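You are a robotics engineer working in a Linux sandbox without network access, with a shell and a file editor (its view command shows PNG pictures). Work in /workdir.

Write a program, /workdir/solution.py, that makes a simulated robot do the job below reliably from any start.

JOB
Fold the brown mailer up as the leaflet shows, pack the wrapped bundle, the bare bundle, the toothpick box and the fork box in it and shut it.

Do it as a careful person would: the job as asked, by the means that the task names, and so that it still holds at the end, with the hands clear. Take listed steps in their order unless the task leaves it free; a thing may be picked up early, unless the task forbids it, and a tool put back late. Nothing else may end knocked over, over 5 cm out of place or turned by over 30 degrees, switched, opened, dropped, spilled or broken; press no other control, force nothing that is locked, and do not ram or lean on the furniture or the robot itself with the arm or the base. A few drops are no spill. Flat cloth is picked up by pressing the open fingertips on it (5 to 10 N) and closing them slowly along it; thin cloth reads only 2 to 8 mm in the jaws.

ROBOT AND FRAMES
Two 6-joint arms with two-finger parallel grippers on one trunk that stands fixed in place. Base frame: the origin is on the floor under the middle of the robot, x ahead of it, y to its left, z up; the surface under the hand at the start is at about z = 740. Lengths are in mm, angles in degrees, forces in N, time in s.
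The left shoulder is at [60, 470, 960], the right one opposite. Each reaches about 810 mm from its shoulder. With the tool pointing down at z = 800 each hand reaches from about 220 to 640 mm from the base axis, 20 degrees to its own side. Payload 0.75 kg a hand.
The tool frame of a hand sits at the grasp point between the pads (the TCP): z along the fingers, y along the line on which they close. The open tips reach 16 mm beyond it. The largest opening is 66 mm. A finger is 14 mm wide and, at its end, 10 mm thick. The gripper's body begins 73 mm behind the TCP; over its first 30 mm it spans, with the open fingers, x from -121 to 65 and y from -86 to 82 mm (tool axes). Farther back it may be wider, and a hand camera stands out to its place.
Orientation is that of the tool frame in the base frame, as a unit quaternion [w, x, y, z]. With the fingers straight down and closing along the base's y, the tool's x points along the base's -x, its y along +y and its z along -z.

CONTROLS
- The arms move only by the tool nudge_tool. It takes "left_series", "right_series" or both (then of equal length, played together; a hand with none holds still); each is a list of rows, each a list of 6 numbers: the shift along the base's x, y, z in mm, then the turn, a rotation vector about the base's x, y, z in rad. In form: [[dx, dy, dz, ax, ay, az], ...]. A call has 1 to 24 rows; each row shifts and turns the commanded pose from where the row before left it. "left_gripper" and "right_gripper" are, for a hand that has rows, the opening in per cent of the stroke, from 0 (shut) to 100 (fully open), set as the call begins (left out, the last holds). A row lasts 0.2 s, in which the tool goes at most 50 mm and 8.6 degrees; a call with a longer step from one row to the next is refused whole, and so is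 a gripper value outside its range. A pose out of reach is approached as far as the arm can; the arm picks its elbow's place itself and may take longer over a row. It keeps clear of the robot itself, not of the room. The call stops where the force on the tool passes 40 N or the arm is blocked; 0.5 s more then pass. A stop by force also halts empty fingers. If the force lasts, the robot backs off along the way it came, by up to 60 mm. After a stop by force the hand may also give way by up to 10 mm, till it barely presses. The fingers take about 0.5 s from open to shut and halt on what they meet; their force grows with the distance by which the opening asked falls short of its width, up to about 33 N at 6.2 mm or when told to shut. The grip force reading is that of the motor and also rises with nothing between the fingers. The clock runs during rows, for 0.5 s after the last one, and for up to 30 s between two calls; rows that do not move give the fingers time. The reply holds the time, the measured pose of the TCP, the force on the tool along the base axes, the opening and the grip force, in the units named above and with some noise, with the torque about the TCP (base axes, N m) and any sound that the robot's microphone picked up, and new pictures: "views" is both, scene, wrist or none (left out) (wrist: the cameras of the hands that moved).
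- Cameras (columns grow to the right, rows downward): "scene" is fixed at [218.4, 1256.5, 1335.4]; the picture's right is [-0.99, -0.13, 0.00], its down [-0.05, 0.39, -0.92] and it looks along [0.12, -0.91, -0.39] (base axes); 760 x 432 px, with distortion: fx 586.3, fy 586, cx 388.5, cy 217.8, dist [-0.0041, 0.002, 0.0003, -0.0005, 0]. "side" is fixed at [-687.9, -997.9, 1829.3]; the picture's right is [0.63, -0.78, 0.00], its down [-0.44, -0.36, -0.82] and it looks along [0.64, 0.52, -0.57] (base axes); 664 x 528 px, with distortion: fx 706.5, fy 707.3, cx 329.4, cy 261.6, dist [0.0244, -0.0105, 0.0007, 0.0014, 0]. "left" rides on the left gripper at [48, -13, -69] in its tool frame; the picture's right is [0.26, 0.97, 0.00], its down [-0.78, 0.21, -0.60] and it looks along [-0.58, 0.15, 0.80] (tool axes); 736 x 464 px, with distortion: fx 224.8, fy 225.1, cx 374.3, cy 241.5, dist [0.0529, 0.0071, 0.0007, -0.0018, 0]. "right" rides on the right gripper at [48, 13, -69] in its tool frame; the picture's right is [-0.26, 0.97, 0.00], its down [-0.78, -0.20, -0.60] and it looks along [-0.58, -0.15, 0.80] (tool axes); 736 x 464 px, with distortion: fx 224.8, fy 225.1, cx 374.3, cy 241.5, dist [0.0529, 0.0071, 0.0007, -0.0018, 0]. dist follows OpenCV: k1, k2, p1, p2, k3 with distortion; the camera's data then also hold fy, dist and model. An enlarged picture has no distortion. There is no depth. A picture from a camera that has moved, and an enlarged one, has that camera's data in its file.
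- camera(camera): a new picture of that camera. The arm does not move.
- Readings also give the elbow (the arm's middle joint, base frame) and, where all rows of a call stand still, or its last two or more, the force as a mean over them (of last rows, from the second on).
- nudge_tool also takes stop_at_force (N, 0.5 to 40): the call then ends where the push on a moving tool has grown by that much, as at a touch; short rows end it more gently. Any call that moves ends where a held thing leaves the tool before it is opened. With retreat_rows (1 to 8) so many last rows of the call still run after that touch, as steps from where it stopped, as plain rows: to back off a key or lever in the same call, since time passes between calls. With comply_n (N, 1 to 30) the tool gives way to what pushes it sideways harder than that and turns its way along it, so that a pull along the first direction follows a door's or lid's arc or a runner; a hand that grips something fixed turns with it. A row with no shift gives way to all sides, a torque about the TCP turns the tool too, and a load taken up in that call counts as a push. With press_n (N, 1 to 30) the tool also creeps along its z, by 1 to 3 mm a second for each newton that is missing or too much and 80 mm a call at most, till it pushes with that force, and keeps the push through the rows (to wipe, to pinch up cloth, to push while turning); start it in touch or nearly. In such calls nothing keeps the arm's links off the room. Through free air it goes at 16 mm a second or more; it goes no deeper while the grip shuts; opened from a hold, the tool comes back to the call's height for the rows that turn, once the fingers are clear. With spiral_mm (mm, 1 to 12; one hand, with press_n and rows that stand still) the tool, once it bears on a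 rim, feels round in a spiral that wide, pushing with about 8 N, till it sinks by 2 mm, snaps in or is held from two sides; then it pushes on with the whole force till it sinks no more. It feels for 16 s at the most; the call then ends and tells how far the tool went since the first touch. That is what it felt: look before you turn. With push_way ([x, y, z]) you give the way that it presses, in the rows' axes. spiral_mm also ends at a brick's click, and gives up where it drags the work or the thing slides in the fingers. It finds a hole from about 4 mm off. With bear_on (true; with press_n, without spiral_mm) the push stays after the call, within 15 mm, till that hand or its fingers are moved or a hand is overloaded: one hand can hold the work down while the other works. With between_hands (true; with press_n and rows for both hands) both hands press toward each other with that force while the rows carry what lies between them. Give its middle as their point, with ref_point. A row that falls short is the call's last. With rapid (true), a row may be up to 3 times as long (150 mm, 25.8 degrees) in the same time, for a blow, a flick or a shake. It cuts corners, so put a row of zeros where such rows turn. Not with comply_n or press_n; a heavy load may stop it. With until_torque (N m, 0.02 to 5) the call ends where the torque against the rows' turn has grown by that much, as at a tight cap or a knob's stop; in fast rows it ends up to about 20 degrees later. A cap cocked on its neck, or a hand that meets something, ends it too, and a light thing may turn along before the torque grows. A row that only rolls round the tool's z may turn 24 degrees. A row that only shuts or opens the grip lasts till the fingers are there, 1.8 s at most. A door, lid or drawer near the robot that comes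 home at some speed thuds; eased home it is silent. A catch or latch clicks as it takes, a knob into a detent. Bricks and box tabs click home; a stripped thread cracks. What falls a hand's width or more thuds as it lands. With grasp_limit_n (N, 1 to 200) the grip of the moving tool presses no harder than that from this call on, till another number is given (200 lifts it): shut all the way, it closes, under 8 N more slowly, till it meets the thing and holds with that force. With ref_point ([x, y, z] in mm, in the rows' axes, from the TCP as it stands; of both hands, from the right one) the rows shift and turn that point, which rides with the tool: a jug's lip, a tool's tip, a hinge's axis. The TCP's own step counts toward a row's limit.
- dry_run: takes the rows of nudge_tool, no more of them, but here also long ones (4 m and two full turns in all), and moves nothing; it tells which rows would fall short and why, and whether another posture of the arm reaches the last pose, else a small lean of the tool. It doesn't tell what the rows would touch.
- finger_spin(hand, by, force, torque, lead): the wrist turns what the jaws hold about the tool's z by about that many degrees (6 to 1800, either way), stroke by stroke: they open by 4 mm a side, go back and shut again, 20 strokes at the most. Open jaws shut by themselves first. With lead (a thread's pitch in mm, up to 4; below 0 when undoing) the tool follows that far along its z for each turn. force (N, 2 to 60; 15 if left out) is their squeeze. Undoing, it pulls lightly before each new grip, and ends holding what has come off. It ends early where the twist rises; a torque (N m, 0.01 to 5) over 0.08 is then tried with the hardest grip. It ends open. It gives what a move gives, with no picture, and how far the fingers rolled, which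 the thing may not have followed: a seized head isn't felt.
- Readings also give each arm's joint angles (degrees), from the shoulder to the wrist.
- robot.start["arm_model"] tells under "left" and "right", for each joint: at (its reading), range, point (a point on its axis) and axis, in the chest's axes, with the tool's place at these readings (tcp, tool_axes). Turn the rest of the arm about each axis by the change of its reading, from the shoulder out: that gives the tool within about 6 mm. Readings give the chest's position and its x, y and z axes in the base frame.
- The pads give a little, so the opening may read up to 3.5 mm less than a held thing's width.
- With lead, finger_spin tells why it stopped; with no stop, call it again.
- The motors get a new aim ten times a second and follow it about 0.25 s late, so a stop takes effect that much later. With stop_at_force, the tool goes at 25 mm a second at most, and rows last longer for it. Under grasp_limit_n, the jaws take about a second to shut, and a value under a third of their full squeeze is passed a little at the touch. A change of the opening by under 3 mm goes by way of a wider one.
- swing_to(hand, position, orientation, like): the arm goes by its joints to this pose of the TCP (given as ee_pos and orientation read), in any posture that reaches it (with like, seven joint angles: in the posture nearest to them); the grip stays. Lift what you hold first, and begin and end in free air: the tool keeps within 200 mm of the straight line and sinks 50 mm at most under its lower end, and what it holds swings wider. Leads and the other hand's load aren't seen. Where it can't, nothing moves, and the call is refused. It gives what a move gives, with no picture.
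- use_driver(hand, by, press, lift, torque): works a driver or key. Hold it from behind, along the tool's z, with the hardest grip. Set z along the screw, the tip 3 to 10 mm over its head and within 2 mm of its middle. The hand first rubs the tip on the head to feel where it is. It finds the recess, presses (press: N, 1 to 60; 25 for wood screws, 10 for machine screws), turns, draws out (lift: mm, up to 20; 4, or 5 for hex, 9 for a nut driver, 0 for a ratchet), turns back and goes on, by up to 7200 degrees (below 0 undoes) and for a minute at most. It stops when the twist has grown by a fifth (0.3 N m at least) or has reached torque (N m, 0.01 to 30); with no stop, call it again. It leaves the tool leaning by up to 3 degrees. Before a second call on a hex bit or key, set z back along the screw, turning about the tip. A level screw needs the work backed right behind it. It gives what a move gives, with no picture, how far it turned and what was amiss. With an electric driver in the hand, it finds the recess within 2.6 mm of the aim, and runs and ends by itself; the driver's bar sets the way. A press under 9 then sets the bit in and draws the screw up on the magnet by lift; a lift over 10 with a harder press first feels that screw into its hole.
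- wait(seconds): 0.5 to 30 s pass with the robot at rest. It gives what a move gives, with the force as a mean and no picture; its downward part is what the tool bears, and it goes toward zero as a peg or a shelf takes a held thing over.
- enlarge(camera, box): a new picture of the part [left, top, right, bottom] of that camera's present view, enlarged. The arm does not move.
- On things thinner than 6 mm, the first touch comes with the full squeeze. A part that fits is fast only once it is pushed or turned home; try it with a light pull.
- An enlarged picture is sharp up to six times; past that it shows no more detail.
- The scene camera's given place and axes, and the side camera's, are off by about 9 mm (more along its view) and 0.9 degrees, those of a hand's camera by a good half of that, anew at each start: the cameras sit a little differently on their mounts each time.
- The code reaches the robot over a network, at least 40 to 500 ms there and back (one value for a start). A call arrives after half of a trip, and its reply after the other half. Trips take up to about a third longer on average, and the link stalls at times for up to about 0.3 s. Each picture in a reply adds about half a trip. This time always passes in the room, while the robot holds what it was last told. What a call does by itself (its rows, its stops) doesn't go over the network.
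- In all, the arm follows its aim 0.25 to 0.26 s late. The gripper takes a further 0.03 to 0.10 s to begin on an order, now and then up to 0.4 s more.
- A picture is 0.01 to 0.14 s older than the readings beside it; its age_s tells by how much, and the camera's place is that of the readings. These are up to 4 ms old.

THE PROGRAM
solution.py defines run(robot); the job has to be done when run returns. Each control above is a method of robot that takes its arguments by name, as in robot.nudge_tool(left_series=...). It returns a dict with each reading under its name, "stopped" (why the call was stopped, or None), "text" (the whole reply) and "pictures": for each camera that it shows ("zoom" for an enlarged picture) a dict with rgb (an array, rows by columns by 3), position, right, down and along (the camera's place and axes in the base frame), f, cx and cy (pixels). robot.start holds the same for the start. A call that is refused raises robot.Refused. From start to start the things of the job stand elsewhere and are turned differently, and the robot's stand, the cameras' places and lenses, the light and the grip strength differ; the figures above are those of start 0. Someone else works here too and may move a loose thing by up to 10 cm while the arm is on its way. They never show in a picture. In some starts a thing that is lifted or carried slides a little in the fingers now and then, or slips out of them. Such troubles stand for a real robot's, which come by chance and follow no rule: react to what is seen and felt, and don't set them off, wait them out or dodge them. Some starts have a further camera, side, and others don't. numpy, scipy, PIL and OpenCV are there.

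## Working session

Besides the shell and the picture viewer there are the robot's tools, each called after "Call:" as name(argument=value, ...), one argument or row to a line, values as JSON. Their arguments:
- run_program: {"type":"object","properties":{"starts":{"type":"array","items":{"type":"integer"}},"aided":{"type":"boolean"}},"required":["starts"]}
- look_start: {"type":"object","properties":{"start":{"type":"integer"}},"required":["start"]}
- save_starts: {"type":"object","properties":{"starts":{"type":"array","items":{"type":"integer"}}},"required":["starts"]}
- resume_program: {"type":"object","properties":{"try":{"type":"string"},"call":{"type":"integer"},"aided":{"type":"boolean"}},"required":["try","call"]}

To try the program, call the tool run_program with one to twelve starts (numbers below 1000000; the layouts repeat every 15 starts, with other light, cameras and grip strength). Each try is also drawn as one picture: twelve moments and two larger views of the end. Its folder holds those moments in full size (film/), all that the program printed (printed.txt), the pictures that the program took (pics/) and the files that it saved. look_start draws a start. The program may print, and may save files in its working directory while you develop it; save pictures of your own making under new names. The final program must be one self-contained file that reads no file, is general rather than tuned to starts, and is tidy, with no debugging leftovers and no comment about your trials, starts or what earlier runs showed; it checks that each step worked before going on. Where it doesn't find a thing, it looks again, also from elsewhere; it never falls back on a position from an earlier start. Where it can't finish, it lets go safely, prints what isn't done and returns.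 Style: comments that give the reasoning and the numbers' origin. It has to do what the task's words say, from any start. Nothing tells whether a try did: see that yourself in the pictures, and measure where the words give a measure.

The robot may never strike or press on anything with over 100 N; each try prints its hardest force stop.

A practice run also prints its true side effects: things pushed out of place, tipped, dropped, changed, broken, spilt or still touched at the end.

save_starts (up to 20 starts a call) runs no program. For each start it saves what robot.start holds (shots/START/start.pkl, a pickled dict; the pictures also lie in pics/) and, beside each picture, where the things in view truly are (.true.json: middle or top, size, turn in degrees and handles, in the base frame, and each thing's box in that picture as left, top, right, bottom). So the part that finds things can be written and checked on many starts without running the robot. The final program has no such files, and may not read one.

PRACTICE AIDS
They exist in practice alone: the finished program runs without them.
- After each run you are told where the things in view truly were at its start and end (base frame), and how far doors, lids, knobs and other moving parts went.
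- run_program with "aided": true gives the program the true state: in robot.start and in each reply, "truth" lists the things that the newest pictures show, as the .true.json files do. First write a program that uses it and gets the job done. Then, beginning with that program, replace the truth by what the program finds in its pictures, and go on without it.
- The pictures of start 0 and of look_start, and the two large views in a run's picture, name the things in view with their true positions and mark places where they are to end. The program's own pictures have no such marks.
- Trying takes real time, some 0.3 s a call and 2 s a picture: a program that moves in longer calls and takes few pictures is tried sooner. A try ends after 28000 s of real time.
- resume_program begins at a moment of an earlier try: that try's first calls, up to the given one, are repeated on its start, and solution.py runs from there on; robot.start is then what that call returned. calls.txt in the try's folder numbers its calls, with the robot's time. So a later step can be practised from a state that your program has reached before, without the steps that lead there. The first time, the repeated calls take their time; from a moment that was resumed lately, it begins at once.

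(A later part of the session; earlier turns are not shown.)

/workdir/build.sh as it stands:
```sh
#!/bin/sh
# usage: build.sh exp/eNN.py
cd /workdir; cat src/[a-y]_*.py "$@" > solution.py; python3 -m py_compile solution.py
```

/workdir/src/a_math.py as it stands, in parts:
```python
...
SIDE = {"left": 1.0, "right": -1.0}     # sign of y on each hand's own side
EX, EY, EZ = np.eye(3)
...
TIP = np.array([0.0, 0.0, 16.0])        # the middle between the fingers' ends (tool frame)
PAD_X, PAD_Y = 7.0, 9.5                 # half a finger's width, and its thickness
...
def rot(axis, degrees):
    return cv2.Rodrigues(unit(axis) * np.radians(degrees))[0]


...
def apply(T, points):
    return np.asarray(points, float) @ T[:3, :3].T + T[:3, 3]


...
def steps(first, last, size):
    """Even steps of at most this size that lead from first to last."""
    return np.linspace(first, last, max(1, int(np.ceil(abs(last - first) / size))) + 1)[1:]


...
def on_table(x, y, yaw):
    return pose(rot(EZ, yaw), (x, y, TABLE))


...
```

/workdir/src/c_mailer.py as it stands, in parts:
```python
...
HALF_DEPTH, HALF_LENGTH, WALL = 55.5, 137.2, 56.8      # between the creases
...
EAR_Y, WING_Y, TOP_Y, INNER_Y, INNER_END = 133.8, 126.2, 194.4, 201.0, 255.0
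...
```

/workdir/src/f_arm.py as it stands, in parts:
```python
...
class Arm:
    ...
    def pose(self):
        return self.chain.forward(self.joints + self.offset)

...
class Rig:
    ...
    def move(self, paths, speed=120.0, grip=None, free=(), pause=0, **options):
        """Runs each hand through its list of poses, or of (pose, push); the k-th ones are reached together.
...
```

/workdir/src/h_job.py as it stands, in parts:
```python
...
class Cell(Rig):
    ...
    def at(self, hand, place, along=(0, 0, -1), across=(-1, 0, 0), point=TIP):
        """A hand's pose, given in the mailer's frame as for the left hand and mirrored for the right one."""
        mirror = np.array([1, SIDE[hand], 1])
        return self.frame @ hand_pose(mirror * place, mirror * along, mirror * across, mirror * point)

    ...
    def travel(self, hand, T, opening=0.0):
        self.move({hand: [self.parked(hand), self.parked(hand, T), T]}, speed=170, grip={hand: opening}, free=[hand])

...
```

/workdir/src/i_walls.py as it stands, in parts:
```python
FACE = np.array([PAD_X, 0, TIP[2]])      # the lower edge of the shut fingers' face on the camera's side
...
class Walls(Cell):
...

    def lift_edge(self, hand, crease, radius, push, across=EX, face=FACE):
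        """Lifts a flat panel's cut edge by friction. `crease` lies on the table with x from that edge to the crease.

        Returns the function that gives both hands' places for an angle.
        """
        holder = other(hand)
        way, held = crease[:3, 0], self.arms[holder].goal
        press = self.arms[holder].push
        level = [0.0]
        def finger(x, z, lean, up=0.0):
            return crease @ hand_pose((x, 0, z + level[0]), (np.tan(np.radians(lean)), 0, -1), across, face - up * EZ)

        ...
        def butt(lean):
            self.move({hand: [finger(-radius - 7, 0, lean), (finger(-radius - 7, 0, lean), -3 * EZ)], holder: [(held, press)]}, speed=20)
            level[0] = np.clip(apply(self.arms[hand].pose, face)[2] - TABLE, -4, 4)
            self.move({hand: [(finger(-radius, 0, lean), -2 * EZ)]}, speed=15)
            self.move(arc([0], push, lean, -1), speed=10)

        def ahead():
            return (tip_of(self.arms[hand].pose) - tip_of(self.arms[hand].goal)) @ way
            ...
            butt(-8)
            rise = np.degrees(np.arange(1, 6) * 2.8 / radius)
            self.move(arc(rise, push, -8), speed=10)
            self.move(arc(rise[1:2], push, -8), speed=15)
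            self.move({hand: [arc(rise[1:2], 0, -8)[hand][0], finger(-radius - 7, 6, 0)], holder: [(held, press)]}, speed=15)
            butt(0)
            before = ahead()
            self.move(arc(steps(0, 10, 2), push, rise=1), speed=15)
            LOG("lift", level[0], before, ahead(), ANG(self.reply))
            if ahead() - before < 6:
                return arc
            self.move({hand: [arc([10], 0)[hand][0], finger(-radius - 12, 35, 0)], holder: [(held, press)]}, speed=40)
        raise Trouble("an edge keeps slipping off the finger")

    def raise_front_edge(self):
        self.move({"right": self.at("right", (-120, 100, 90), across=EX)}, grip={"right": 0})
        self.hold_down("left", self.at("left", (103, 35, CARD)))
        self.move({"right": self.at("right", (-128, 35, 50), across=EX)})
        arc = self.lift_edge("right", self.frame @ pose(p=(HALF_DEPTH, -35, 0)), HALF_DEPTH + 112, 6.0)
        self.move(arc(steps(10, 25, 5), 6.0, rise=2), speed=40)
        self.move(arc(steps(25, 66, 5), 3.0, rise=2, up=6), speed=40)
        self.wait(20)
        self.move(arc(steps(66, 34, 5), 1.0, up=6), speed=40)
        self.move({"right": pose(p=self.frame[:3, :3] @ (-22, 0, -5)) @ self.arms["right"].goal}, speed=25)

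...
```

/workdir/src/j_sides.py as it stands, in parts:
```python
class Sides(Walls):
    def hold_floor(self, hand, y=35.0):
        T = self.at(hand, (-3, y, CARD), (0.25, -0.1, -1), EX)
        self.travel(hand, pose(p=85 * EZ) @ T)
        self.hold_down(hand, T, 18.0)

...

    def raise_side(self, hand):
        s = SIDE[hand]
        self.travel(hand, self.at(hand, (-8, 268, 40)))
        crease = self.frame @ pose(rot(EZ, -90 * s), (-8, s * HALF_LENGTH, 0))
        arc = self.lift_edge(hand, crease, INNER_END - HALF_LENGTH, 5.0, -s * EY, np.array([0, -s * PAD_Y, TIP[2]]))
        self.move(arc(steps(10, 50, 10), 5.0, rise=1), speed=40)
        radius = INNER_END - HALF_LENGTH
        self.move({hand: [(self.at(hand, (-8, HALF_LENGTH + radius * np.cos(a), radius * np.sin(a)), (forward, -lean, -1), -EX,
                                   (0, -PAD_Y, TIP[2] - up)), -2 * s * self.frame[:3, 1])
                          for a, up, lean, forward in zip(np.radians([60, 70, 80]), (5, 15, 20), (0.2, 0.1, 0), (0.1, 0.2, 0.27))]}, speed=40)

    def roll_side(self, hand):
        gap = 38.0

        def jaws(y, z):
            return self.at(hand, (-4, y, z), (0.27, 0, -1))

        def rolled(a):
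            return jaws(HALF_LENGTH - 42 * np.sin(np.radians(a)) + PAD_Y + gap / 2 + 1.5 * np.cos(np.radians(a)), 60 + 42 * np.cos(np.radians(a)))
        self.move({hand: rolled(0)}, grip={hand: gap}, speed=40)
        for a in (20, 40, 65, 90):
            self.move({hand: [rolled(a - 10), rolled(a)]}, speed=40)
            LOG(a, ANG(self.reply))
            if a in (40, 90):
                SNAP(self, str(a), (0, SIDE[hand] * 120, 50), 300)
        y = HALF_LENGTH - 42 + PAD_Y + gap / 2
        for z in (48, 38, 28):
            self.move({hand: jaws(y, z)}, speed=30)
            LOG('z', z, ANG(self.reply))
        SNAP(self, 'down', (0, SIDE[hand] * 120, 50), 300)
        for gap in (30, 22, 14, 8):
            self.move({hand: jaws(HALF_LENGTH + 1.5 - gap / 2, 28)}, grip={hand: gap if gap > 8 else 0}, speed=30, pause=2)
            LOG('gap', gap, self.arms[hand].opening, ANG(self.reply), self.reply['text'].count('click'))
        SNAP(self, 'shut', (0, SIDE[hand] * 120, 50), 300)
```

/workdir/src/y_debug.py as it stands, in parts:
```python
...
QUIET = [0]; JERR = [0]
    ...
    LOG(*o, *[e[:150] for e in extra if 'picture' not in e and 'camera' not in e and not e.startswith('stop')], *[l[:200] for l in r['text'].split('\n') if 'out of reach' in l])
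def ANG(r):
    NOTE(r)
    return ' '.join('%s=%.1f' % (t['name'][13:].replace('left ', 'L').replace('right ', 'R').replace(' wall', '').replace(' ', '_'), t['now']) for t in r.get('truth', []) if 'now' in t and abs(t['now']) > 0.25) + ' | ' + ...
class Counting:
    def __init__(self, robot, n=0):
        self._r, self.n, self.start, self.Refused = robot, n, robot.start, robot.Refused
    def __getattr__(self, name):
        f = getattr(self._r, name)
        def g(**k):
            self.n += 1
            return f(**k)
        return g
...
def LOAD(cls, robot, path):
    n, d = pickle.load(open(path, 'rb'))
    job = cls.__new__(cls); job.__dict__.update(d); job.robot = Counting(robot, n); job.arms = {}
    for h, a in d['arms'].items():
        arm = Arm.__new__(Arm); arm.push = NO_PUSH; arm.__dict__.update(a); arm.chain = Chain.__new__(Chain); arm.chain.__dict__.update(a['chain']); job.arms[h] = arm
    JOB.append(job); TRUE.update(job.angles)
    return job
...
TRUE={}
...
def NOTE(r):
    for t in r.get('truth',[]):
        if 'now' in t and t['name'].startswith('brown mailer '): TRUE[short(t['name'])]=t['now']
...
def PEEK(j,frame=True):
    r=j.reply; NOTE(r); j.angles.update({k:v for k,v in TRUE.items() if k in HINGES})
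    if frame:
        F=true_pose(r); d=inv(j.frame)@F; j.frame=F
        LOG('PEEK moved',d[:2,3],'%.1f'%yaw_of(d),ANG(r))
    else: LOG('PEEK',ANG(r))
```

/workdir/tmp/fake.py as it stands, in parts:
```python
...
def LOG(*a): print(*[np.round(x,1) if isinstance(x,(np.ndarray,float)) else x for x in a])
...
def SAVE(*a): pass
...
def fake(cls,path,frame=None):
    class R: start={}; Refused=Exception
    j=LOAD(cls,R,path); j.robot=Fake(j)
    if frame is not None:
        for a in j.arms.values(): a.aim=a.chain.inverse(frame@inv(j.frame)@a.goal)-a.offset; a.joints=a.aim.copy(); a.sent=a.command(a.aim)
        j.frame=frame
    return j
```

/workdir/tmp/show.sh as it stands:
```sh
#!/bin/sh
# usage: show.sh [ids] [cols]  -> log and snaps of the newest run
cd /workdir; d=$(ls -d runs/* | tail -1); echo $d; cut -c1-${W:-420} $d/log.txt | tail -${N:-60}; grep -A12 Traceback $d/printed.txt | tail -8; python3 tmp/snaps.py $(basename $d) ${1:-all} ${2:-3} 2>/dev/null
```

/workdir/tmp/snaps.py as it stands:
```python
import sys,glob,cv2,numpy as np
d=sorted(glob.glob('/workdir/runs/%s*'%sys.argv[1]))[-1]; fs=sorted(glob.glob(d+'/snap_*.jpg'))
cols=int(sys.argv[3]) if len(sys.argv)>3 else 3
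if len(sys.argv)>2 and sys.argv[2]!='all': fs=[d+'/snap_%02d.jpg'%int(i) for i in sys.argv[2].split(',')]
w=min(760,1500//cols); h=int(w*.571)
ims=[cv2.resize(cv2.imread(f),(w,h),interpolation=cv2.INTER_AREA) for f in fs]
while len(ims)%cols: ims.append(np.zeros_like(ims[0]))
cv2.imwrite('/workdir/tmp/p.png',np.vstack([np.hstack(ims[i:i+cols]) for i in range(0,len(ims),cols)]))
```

Call:
resume_program(
  try="034_start4",
  call=61,
  aided=true,
)

```text
start 4: the program ran to its end; ended at 467 s after 71 calls; force stops 0; side effects: sample box is still touched; sample box right front ear is still touched; picture: runs/037_start4/film.png
truly, at the start (base frame, mm): brown mailer middle [379.0, 57.0, 741.0], turned -99.0 degrees; wrapped bundle middle [453.0, 365.0, 750.0], turned -85.0 degrees; brown mailer inside top [383.0, 56.0, 743.0], turned -99.0 degrees; bare bundle middle [526.0, -305.0, 750.0], turned -96.0 degrees; toothpick box middle [355.0, 471.0, 750.0], turned -35.0 degrees; fork box middle [414.0, -402.0, 750.0], turned -6.0 degrees; brown mailer right wall top middle [347.0, -138.0, 741.0], turned to 0.0 degrees (shut 90.0, open 0.0); brown mailer right inner wall middle [342.0, -169.0, 741.0], turned to 0.0 degrees (shut 90.0, open 0.0); brown mailer right outer wall middle [352.0, -107.0, 741.0], turned to 0.0 degrees (shut 90.0, open 0.0); brown mailer left front ear middle [323.0, 226.0, 741.0], turned to -0.0 degrees (shut 90.0, open 0.0); brown mailer left outer wall middle [406.0, 221.0, 741.0], turned to 0.0 degrees (shut 90.0, open 0.0); brown mailer right front ear middle [272.0, -86.0, 741.0], turned to -0.0 degrees (shut 90.0, open 0.0); brown mailer left wall top middle [411.0, 252.0, 741.0], turned to 0.0 degrees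 (shut 90.0, open 0.0); brown mailer left inner wall middle [416.0, 283.0, 741.0], turned to 0.0 degrees (shut 90.0, open 0.0); brown mailer right back ear middle [435.0, -113.0, 741.0], turned to 0.0 degrees (shut 90.0, open 0.0); brown mailer left back ear middle [486.0, 200.0, 741.0], turned to 0.0 degrees (shut 90.0, open 0.0)
truly, at the end (base frame, mm): brown mailer middle [361.0, 57.0, 741.0], turned -86.0 degrees; wrapped bundle middle [453.0, 365.0, 750.0], turned -85.0 degrees; brown mailer inside top [365.0, 57.0, 743.0], turned -86.0 degrees; bare bundle middle [526.0, -305.0, 750.0], turned -96.0 degrees; toothpick box middle [355.0, 471.0, 750.0], turned -35.0 degrees; fork box middle [414.0, -402.0, 750.0], turned -6.0 degrees; brown mailer right front ear middle [331.0, -80.0, 775.0], turned to 87.1 degrees (shut 90.0, open 0.0); brown mailer right outer wall middle [373.0, -108.0, 743.0], turned to 3.2 degrees (shut 90.0, open 0.0); brown mailer right back ear middle [411.0, -77.0, 774.0], turned to 80.9 degrees (shut 90.0, open 0.0); brown mailer left front ear middle [311.0, 192.0, 774.0], turned to 80.3 degrees (shut 90.0, open 0.0); brown mailer right wall top middle [375.0, -140.0, 745.0], turned to -1.3 degrees (shut 90.0, open 0.0); brown mailer left back ear middle [391.0, 198.0, 774.0], turned to 78.5 degrees (shut 90.0, open 0.0); brown mailer left outer wall middle [349.0, 223.0, 742.0], turned to 0.3 degrees (shut 90.0, open 0.0); brown mailer front wall middle [297.0, 53.0, 769.0], turned to 73.0 degrees (shut 90.0, open 0.0); brown mailer right inner wall middle [378.0, -171.0, 745.0], turned to -0.9 degrees (shut 90.0, open 0.0); brown mailer back wall middle [425.0, 62.0, 769.0], turned to 73.2 degrees (shut 90.0, open 0.0)
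truly, parts that move: brown mailer right wall top turns from 90 (shut) to 0 (open) degrees: 0 at the start, -1.4 to 6.7 on the way, -1.3 at the end; brown mailer right inner wall turns from 90 (shut) to 0 (open) degrees: 0 at the start, -0.9 to 6.5 on the way, -0.9 at the end; brown mailer right outer wall turns from 90 (shut) to 0 (open) degrees: 0 at the start, 0 to 6.3 on the way, 3.2 at the end; brown mailer left front ear turns from 90 (shut) to 0 (open) degrees: -0 at the start, -0 to 135.7 on the way, 80.3 at the end; brown mailer left outer wall turns from 90 (shut) to 0 (open) degrees: 0 at the start, 0 to 0.8 on the way, 0.3 at the end; brown mailer right front ear turns from 90 (shut) to 0 (open) degrees: -0 at the start, -0 to 136.3 on the way, 87.1 at the end; brown mailer left wall top turns from 90 (shut) to 0 (open) degrees: 0 at the start, 0 to 0 on the way, -0 at the end; brown mailer left inner wall turns from 90 (shut) to 0 (open) degrees: 0 at the start, 0 to 0 on the way, -0 at the end
```

```bash
/workdir/tmp/show.sh all 2
```

```text
runs/037_start4
left front Lfront_ear=135.3 front=79.1 Louter=0.6 back=76.0 | 362,57,741/4/0
left front front=73.2 back=76.0 Lfront_ear=80.5 Louter=0.6 lid=1.2 | 361,57,741/4/0
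  NEAR go:fold_ear:932 #74 L rail/table 24@4/5
left back Lback_ear=130.7 Louter=0.6 front=73.2 Lfront_ear=80.5 back=79.8 lid=1.2 | 361,57,741/4/0
left back front=73.2 back=73.1 Lback_ear=78.6 Louter=0.5 Lfront_ear=80.5 | 361,57,741/4/0
PEEK moved [-0.5 -0.2] 0.1 front=73.2 back=73.1 Lback_ear=78.6 Louter=0.5 Lfront_ear=80.5 | 361,57,741/4/0
right front Rfront_ear=133.7 front=79.3 back=73.1 Lfront_ear=80.4 Lback_ear=78.6 Louter=0.4 | 361,56,741/4/0
right front front=73.0 back=73.1 Rfront_ear=80.8 Lfront_ear=80.4 Lback_ear=78.6 Louter=0.4 lid=1.1 | 361,56,741/4/0
  NEAR go:fold_ear:932 #93 R rail/table 23@4/5
  NEAR go:fold_ear:933 #94 R rail/table 25@0/13
right back Rback_ear=134.6 front=73.0 Rfront_ear=80.8 Rlid_wing=0.3 back=78.7 Lfront_ear=80.4 Lback_ear=78.6 | 361,56,741/4/0
right back front=73.0 back=73.3 Rlid_wing=0.3 Rback_ear=81.0 Lfront_ear=80.4 Lback_ear=78.6 Rfront_ear=80.7 | 361,56,741/4/0
PEEK moved [-0.5 -0.5] 0.1 front=73.0 back=73.3 Rlid_wing=0.3 Rback_ear=81.0 Lfront_ear=80.4 Lback_ear=78.6 Rfront_ear=80.7 | 361,56,741/4/0
CHECKPOINT D call 99 real 158
lift 0.03 2.54 3.62 Rinner=4.8 Lfront_ear=80.4 Rwall_top=5.3 Lback_ear=78.5 Louter=0.4 front=73.0 Router=6.3 back=73.2 Rfront_ear=80.7 | 361,57,741/4/0
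PEEK moved [0.6 0.7] 0.3 Lfront_ear=80.4 Lback_ear=78.5 Rfront_ear=80.7 Louter=0.3 front=73.0 Rback_ear=80.9 Rlid_wing=0.3 back=73.2 Router=3.2 Rwall_top=-1.4 | 361,57,741/4/0
CHECKPOINT 80 call 116 real 218
20 Lfront_ear=80.4 Lback_ear=78.5 Rfront_ear=80.7 Louter=0.3 front=73.0 Rback_ear=80.9 Rlid_wing=0.3 back=73.2 Router=3.2 Rwall_top=-1.4 | 361,57,741/4/0
40 Lfront_ear=80.4 Rfront_ear=80.7 Lback_ear=78.5 Rback_ear=80.9 Louter=0.3 front=73.0 Rlid_wing=0.3 back=73.2 Router=3.2 Rwall_top=-1.4 | 361,57,741/4/0
SNAP 1 40 Lfront_ear=80.4 Rfront_ear=80.7 Lback_ear=78.5 Rback_ear=80.9 Louter=0.3 front=73.0 Rlid_wing=0.3 back=73.2 Router=3.2 Rwall_top=-1.4 | 361,57,741/4/0 L [0.0 0.0 1.3] op0.0 R [-0.7 -0.0 -0.5] op38.3
65 Rfront_ear=80.7 Lfront_ear=80.4 Rback_ear=80.9 Lback_ear=78.5 Louter=0.3 front=73.0 Router=3.2 Rlid_wing=0.3 back=73.2 Rwall_top=-1.4 | 361,57,741/4/0
90 Rfront_ear=80.7 Rback_ear=80.9 Lfront_ear=80.4 Lback_ear=78.5 Router=3.2 Louter=0.3 front=73.0 Rwall_top=-1.4 Rlid_wing=0.3 back=73.2 | 361,57,741/4/0
SNAP 2 90 Rfront_ear=80.7 Rback_ear=80.9 Lfront_ear=80.4 Lback_ear=78.5 Router=3.2 Louter=0.3 front=73.0 Rwall_top=-1.4 Rlid_wing=0.3 back=73.2 | 361,57,741/4/0 L [-0.1 -0.1 1.3] op0.0 R [-0.4 0.5 1.1] op38.3
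z 48 Rfront_ear=80.7 Rback_ear=80.9 Lfront_ear=80.4 Router=3.2 Lback_ear=78.5 Louter=0.3 Rwall_top=-1.4 front=73.0 back=73.2 Rlid_wing=0.3 | 361,57,741/4/0
z 38 Rfront_ear=80.7 Rback_ear=80.9 Router=3.2 Lfront_ear=80.4 Lback_ear=78.5 Rwall_top=-1.3 Louter=0.3 front=73.0 back=73.2 Rinner=-0.9 | 361,57,741/4/0
z 28 Rfront_ear=80.7 Rback_ear=80.9 Router=3.2 Lfront_ear=80.4 Rwall_top=-1.3 Lback_ear=78.5 Louter=0.3 front=73.0 back=73.2 Rinner=-0.9 | 361,57,741/4/0
SNAP 3 down Rfront_ear=80.7 Rback_ear=80.9 Router=3.2 Lfront_ear=80.4 Rwall_top=-1.3 Lback_ear=78.5 Louter=0.3 front=73.0 back=73.2 Rinner=-0.9 | 361,57,741/4/0 L [-0.1 -0.1 1.3] op0.0 R [-1.4 -0.3 0.2] op38.3
gap 30 29.80 Rfront_ear=82.6 Rback_ear=80.9 Router=3.2 Lfront_ear=80.4 Rwall_top=-1.3 Lback_ear=78.5 Louter=0.3 front=73.0 back=73.2 Rinner=-0.9 | 361,57,741/4/0 0
gap 22 21.90 Rfront_ear=83.7 Rback_ear=80.9 Router=3.2 Lfront_ear=80.3 Rwall_top=-1.3 Lback_ear=78.5 Louter=0.3 front=73.0 Rinner=-0.9 back=73.2 | 361,57,741/4/0 0
gap 14 14.10 Rfront_ear=83.7 Rback_ear=80.9 Router=3.2 Lfront_ear=80.3 Rwall_top=-1.3 Lback_ear=78.5 Louter=0.3 front=73.0 Rinner=-0.9 back=73.2 | 361,57,741/4/0 0
gap 8 2.10 Rfront_ear=87.2 Router=3.2 Rback_ear=80.9 Lfront_ear=80.3 Rwall_top=-1.3 Lback_ear=78.5 Louter=0.3 front=73.0 Rinner=-0.9 back=73.2 | 361,57,741/4/0 0
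SNAP 4 shut Rfront_ear=87.2 Router=3.2 Rback_ear=80.9 Lfront_ear=80.3 Rwall_top=-1.3 Lback_ear=78.5 Louter=0.3 front=73.0 Rinner=-0.9 back=73.2 | 361,57,741/4/0 L [-0.1 -0.2 1.3] op0.0 R [-0.7 0.9 0.3] op2.1
CHECKPOINT E call 132 real 242
```

View /workdir/tmp/p.png

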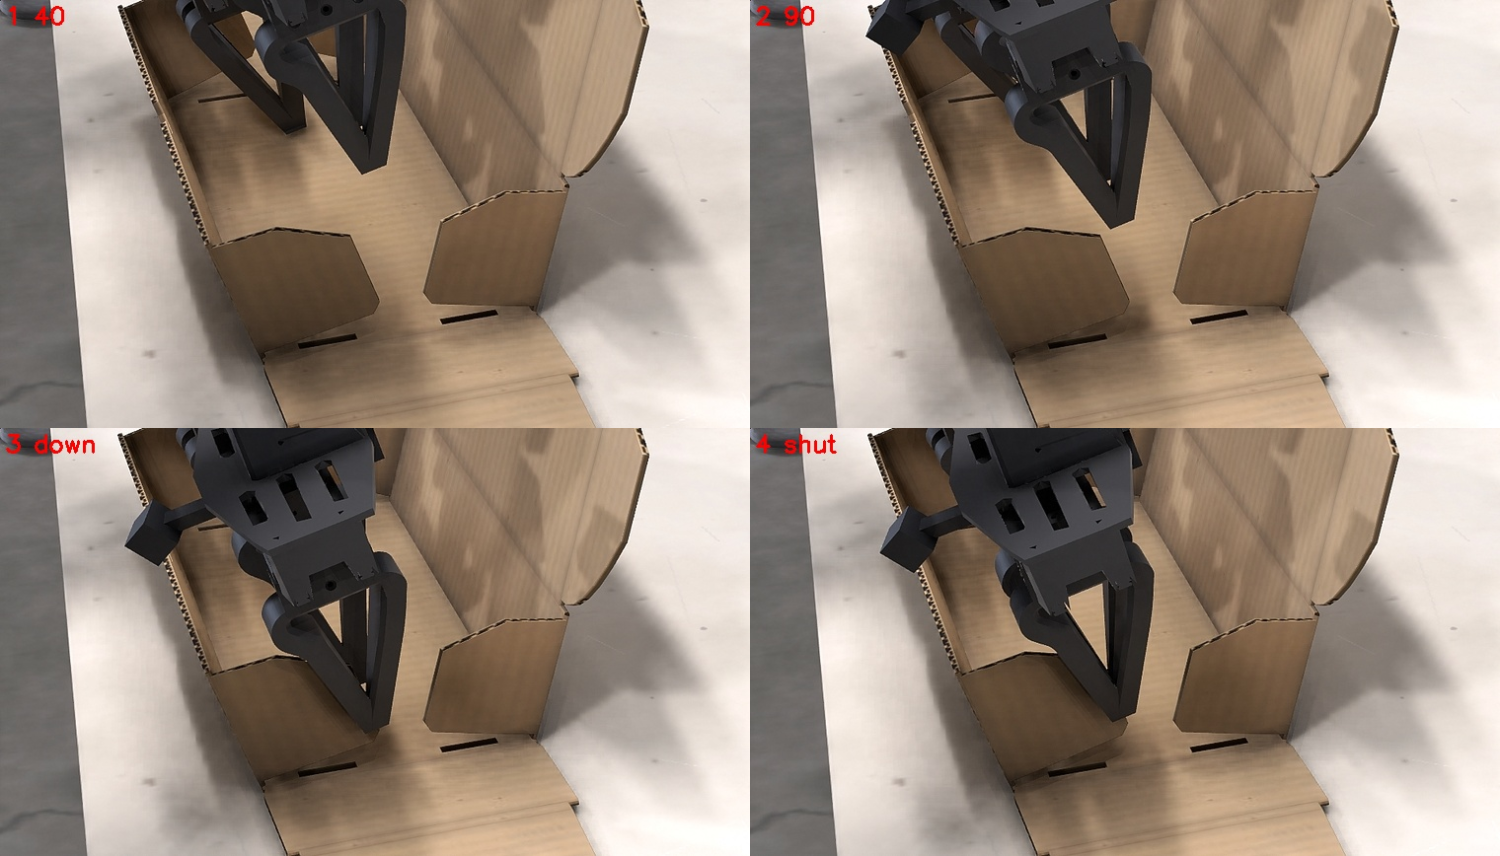

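```bash
cd /workdir; python3 - <<'E'
s=open('/workdir/src/i_walls.py').read()
s=s.replace('def lift_edge(self, hand, crease, radius, push, across=EX, face=FACE):','def lift_edge(self, hand, crease, radius, push):')
s=s.replace("0, -1), across, face - up * EZ)","0, -1), EX, FACE - up * EZ)").replace("apply(self.arms[hand].pose, face)","apply(self.arms[hand].pose, FACE)")
s=s.replace('''            LOG("lift", level[0], before, ahead(), ANG(self.reply))
            if ahead() - before < 6:
                return arc
            self.move({hand: [arc([10], 0)[hand][0], finger(-radius - 12, 35, 0)], holder: [(held, press)]}, speed=40)
''','''            LOG("lift", level[0], before, ahead(), ANG(self.reply))
            top = 10
            if ahead() - before < 6:
                top = 20
                self.move(arc(steps(10, top, 2), push, rise=1), speed=25)
                LOG("lift", level[0], before, ahead(), ANG(self.reply))
                if ahead() - before < 10:
                    return arc
            self.move({hand: [arc([top], 0)[hand][0], finger(-radius - 12, 60, 0)], holder: [(held, press)]}, speed=40)
''')
s=s.replace("self.move(arc(steps(10, 25, 5), 6.0, rise=2), speed=40)","self.move(arc([25], 6.0, rise=2), speed=40)")
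open('/workdir/src/i_walls.py','w').write(s)
s=open('/workdir/src/j_sides.py').read()
a=s.index('    def raise_side'); b=s.index('    def roll_side')
s=s[:a]+'''    def raise_side(self, hand):
        s, radius = SIDE[hand], INNER_END - HALF_LENGTH
        self.travel(hand, self.at(hand, (-2, 268, 40), across=-EY))
        arc = self.lift_edge(hand, self.frame @ pose(rot(EZ, -90 * s), (0, s * HALF_LENGTH, 0)), radius, 5.0)
        self.move(arc(steps(20, 45, 8), 5.0, rise=1), speed=40)
        LOG("45", ANG(self.reply))
        path = []
        for share in steps(0, 1, 0.17):
            a, roll = np.radians(45 + 35 * share), np.radians(90 * share)
            place = (-4 * share, HALF_LENGTH + radius * np.cos(a) + PAD_X * np.cos(roll) + PAD_Y * np.sin(roll), radius * np.sin(a))
            path.append(self.at(hand, place, (0.27 * share, -0.44 * (1 - share), -1), (-np.sin(roll), -np.cos(roll), 0),
                                TIP - min(20, 8 + 20 * share) * EZ))
        self.move({hand: path}, speed=80)

'''+s[b:]
open('/workdir/src/j_sides.py','w').write(s)
s=open('/workdir/src/y_debug.py').read()
a=s.index('def ANG(r):'); b=s.index('class Counting')
s=s[:a]+'''SEEN={}
def ANG(r):
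    NOTE(r); o=[]
    for k,v in TRUE.items():
        if abs(v-SEEN.get(k,0))>0.7: o.append('%s=%.0f'%(k.replace('left ','L').replace('right ','R').replace(' ','_'),v)); SEEN[k]=v
    m=' '.join('%d,%d,%d/%d/%d' % (*t['centre'], (t['yaw']+180)%180-90, t['tilt']) for t in r.get('truth', []) if t['name'] == 'brown mailer')
    if m!=SEEN.get('m'): o.append('| '+m); SEEN['m']=m
    return ' '.join(o)
'''+s[b:]
open('/workdir/src/y_debug.py','w').write(s)
E
cat > exp/e18.py <<'E'


def go(robot):
    j=LOAD(Sides,robot,'/workdir/runs/037_start4/ck_D.pkl'); QUIET[0]=1
    j.hold_floor('left',75)
    j.raise_side('right'); PEEK(j); SAVE(j,'80')
    if TRUE['right outer']<60: return
    j.roll_side('right'); SAVE(j,'E')
E
./build.sh exp/e18.py; cat > tmp/t23.py <<'E'
exec(open('/workdir/tmp/fake.py').read())
for y in (-15,60):
  j=fake(Sides,'/workdir/runs/037_start4/ck_D.pkl',on_table(361,y,4))
  j.hold_floor('left',75); j.raise_side('right'); j.roll_side('right')
E
python3 tmp/t23.py | grep NEAR
```

```text
(no output)
```

Call:
resume_program(
  try="037_start4",
  call=99,
  aided=true,
)

```text
start 4: the program ran to its end; ended at 477 s after 36 calls; force stops 0; side effects: sample box is still touched; sample box right side is still touched; sample box right inner is still touched; picture: runs/038_start4/film.png
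truly, at the start (base frame, mm): brown mailer middle [379.0, 57.0, 741.0], turned -99.0 degrees; wrapped bundle middle [453.0, 365.0, 750.0], turned -85.0 degrees; brown mailer inside top [383.0, 56.0, 743.0], turned -99.0 degrees; bare bundle middle [526.0, -305.0, 750.0], turned -96.0 degrees; toothpick box middle [355.0, 471.0, 750.0], turned -35.0 degrees; fork box middle [414.0, -402.0, 750.0], turned -6.0 degrees; brown mailer right wall top middle [347.0, -138.0, 741.0], turned to 0.0 degrees (shut 90.0, open 0.0); brown mailer right inner wall middle [342.0, -169.0, 741.0], turned to 0.0 degrees (shut 90.0, open 0.0); brown mailer right outer wall middle [352.0, -107.0, 741.0], turned to 0.0 degrees (shut 90.0, open 0.0); brown mailer left front ear middle [323.0, 226.0, 741.0], turned to -0.0 degrees (shut 90.0, open 0.0); brown mailer left outer wall middle [406.0, 221.0, 741.0], turned to 0.0 degrees (shut 90.0, open 0.0); brown mailer right front ear middle [272.0, -86.0, 741.0], turned to -0.0 degrees (shut 90.0, open 0.0); brown mailer left wall top middle [411.0, 252.0, 741.0], turned to 0.0 degrees (shut 90.0, open 0.0); brown mailer left inner wall middle [416.0, 283.0, 741.0], turned to 0.0 degrees (shut 90.0, open 0.0); brown mailer right back ear middle [435.0, -113.0, 741.0], turned to 0.0 degrees (shut 90.0, open 0.0); brown mailer left back ear middle [486.0, 200.0, 741.0], turned to 0.0 degrees (shut 90.0, open 0.0)
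truly, at the end (base frame, mm): brown mailer middle [359.0, 55.0, 742.0], turned -86.0 degrees; wrapped bundle middle [453.0, 365.0, 750.0], turned -85.0 degrees; brown mailer inside top [363.0, 56.0, 743.0], turned -86.0 degrees; bare bundle middle [526.0, -305.0, 750.0], turned -96.0 degrees; toothpick box middle [355.0, 471.0, 750.0], turned -35.0 degrees; fork box middle [414.0, -402.0, 750.0], turned -6.0 degrees; brown mailer right inner wall middle [367.0, -63.0, 781.0], turned to 112.3 degrees (shut 90.0, open 0.0); brown mailer right outer wall middle [368.0, -82.0, 771.0], turned to 89.3 degrees (shut 90.0, open 0.0); brown mailer right wall top middle [368.0, -80.0, 802.0], turned to 34.4 degrees (shut 90.0, open 0.0); brown mailer right front ear middle [329.0, -81.0, 775.0], turned to 89.3 degrees (shut 90.0, open 0.0); brown mailer right back ear middle [407.0, -76.0, 775.0], turned to 89.3 degrees (shut 90.0, open 0.0); brown mailer left front ear middle [310.0, 190.0, 774.0], turned to 80.2 degrees (shut 90.0, open 0.0); brown mailer left back ear middle [390.0, 196.0, 774.0], turned to 79.2 degrees (shut 90.0, open 0.0); brown mailer front wall middle [296.0, 51.0, 769.0], turned to 74.4 degrees (shut 90.0, open 0.0); brown mailer left outer wall middle [348.0, 221.0, 742.0], turned to 0.9 degrees (shut 90.0, open 0.0); brown mailer back wall middle [422.0, 59.0, 769.0], turned to 74.5 degrees (shut 90.0, open 0.0)
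truly, parts that move: brown mailer right wall top turns from 90 (shut) to 0 (open) degrees: 0 at the start, 0 to 56.6 on the way, 34.4 at the end; brown mailer right inner wall turns from 90 (shut) to 0 (open) degrees: 0 at the start, 0 to 112.3 on the way, 112.3 at the end; brown mailer right outer wall turns from 90 (shut) to 0 (open) degrees: 0 at the start, 0 to 95.1 on the way, 89.3 at the end; brown mailer left front ear turns from 90 (shut) to 0 (open) degrees: -0 at the start, -0 to 135.6 on the way, 80.2 at the end; brown mailer left outer wall turns from 90 (shut) to 0 (open) degrees: 0 at the start, 0 to 1 on the way, 0.9 at the end; brown mailer right front ear turns from 90 (shut) to 0 (open) degrees: -0 at the start, -0 to 135.1 on the way, 89.3 at the end; brown mailer left wall top turns from 90 (shut) to 0 (open) degrees: 0 at the start, 0 to 0 on the way, -0 at the end; brown mailer left inner wall turns from 90 (shut) to 0 (open) degrees: 0 at the start, 0 to 0 on the way, -0 at the end
```

```bash
/workdir/tmp/show.sh all 2
```

```text
runs/038_start4
lift -0.22 2.50 3.17 front=73 back=73 lid=1 tuck=-1 Lfront_ear=80 Lback_ear=79 Rfront_ear=80 Rback_ear=81 Router=5 Rtop=6 Rinner=6 | 360,58,741/4/0
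lift -0.22 2.50 5.07 Router=14 Rtop=9 Rinner=8
45 Router=39
PEEK moved [-0.5 1.8] 0.3 Rfront_ear=83 Rback_ear=83 Router=72 Rtop=7 Rinner=6
CHECKPOINT 80 call 119 real 221
20 Rfront_ear=92 Rback_ear=92 Router=91 Rtop=8 Rinner=7
40 Rfront_ear=100 Rback_ear=100 Router=93 Rtop=20 Rinner=13
SNAP 1 40  L [-0.3 0.0 1.5] op0.2 R [0.6 0.7 3.1] op38.1
65 Rtop=47
90 Rfront_ear=104 Rback_ear=104 Rtop=56 Rinner=35
SNAP 2 90  L [-0.3 0.0 1.5] op0.2 R [0.7 2.8 4.1] op37.8
z 48 Rfront_ear=107 Rback_ear=107 Router=95 Rtop=51 Rinner=61
z 38 Rfront_ear=103 Rback_ear=103 Router=94 Rtop=45 Rinner=79
z 28 Rfront_ear=94 Rback_ear=95 Router=91 Rtop=37 Rinner=100
SNAP 3 down Rfront_ear=94 Rback_ear=94 Rinner=100 L [-0.4 -0.1 1.5] op0.2 R [-1.8 7.5 3.1] op39.1
gap 30 34.90 Louter=1 Rfront_ear=91 Rback_ear=91 Router=90 Rtop=32 Rinner=110 | 360,57,741/4/0 0
gap 22 33.00 front=74 back=74 Rfront_ear=89 Rback_ear=89 Rinner=112 | 360,57,742/4/0 0
gap 14 31.00 Rtop=33 | 360,56,742/4/0 0
gap 8 30.20 front=74 back=74 Rtop=34 | 359,55,742/4/0 0
SNAP 4 shut  L [-1.6 -2.5 1.5] op0.2 R [-4.6 10.8 1.3] op30.2
CHECKPOINT E call 135 real 247
```

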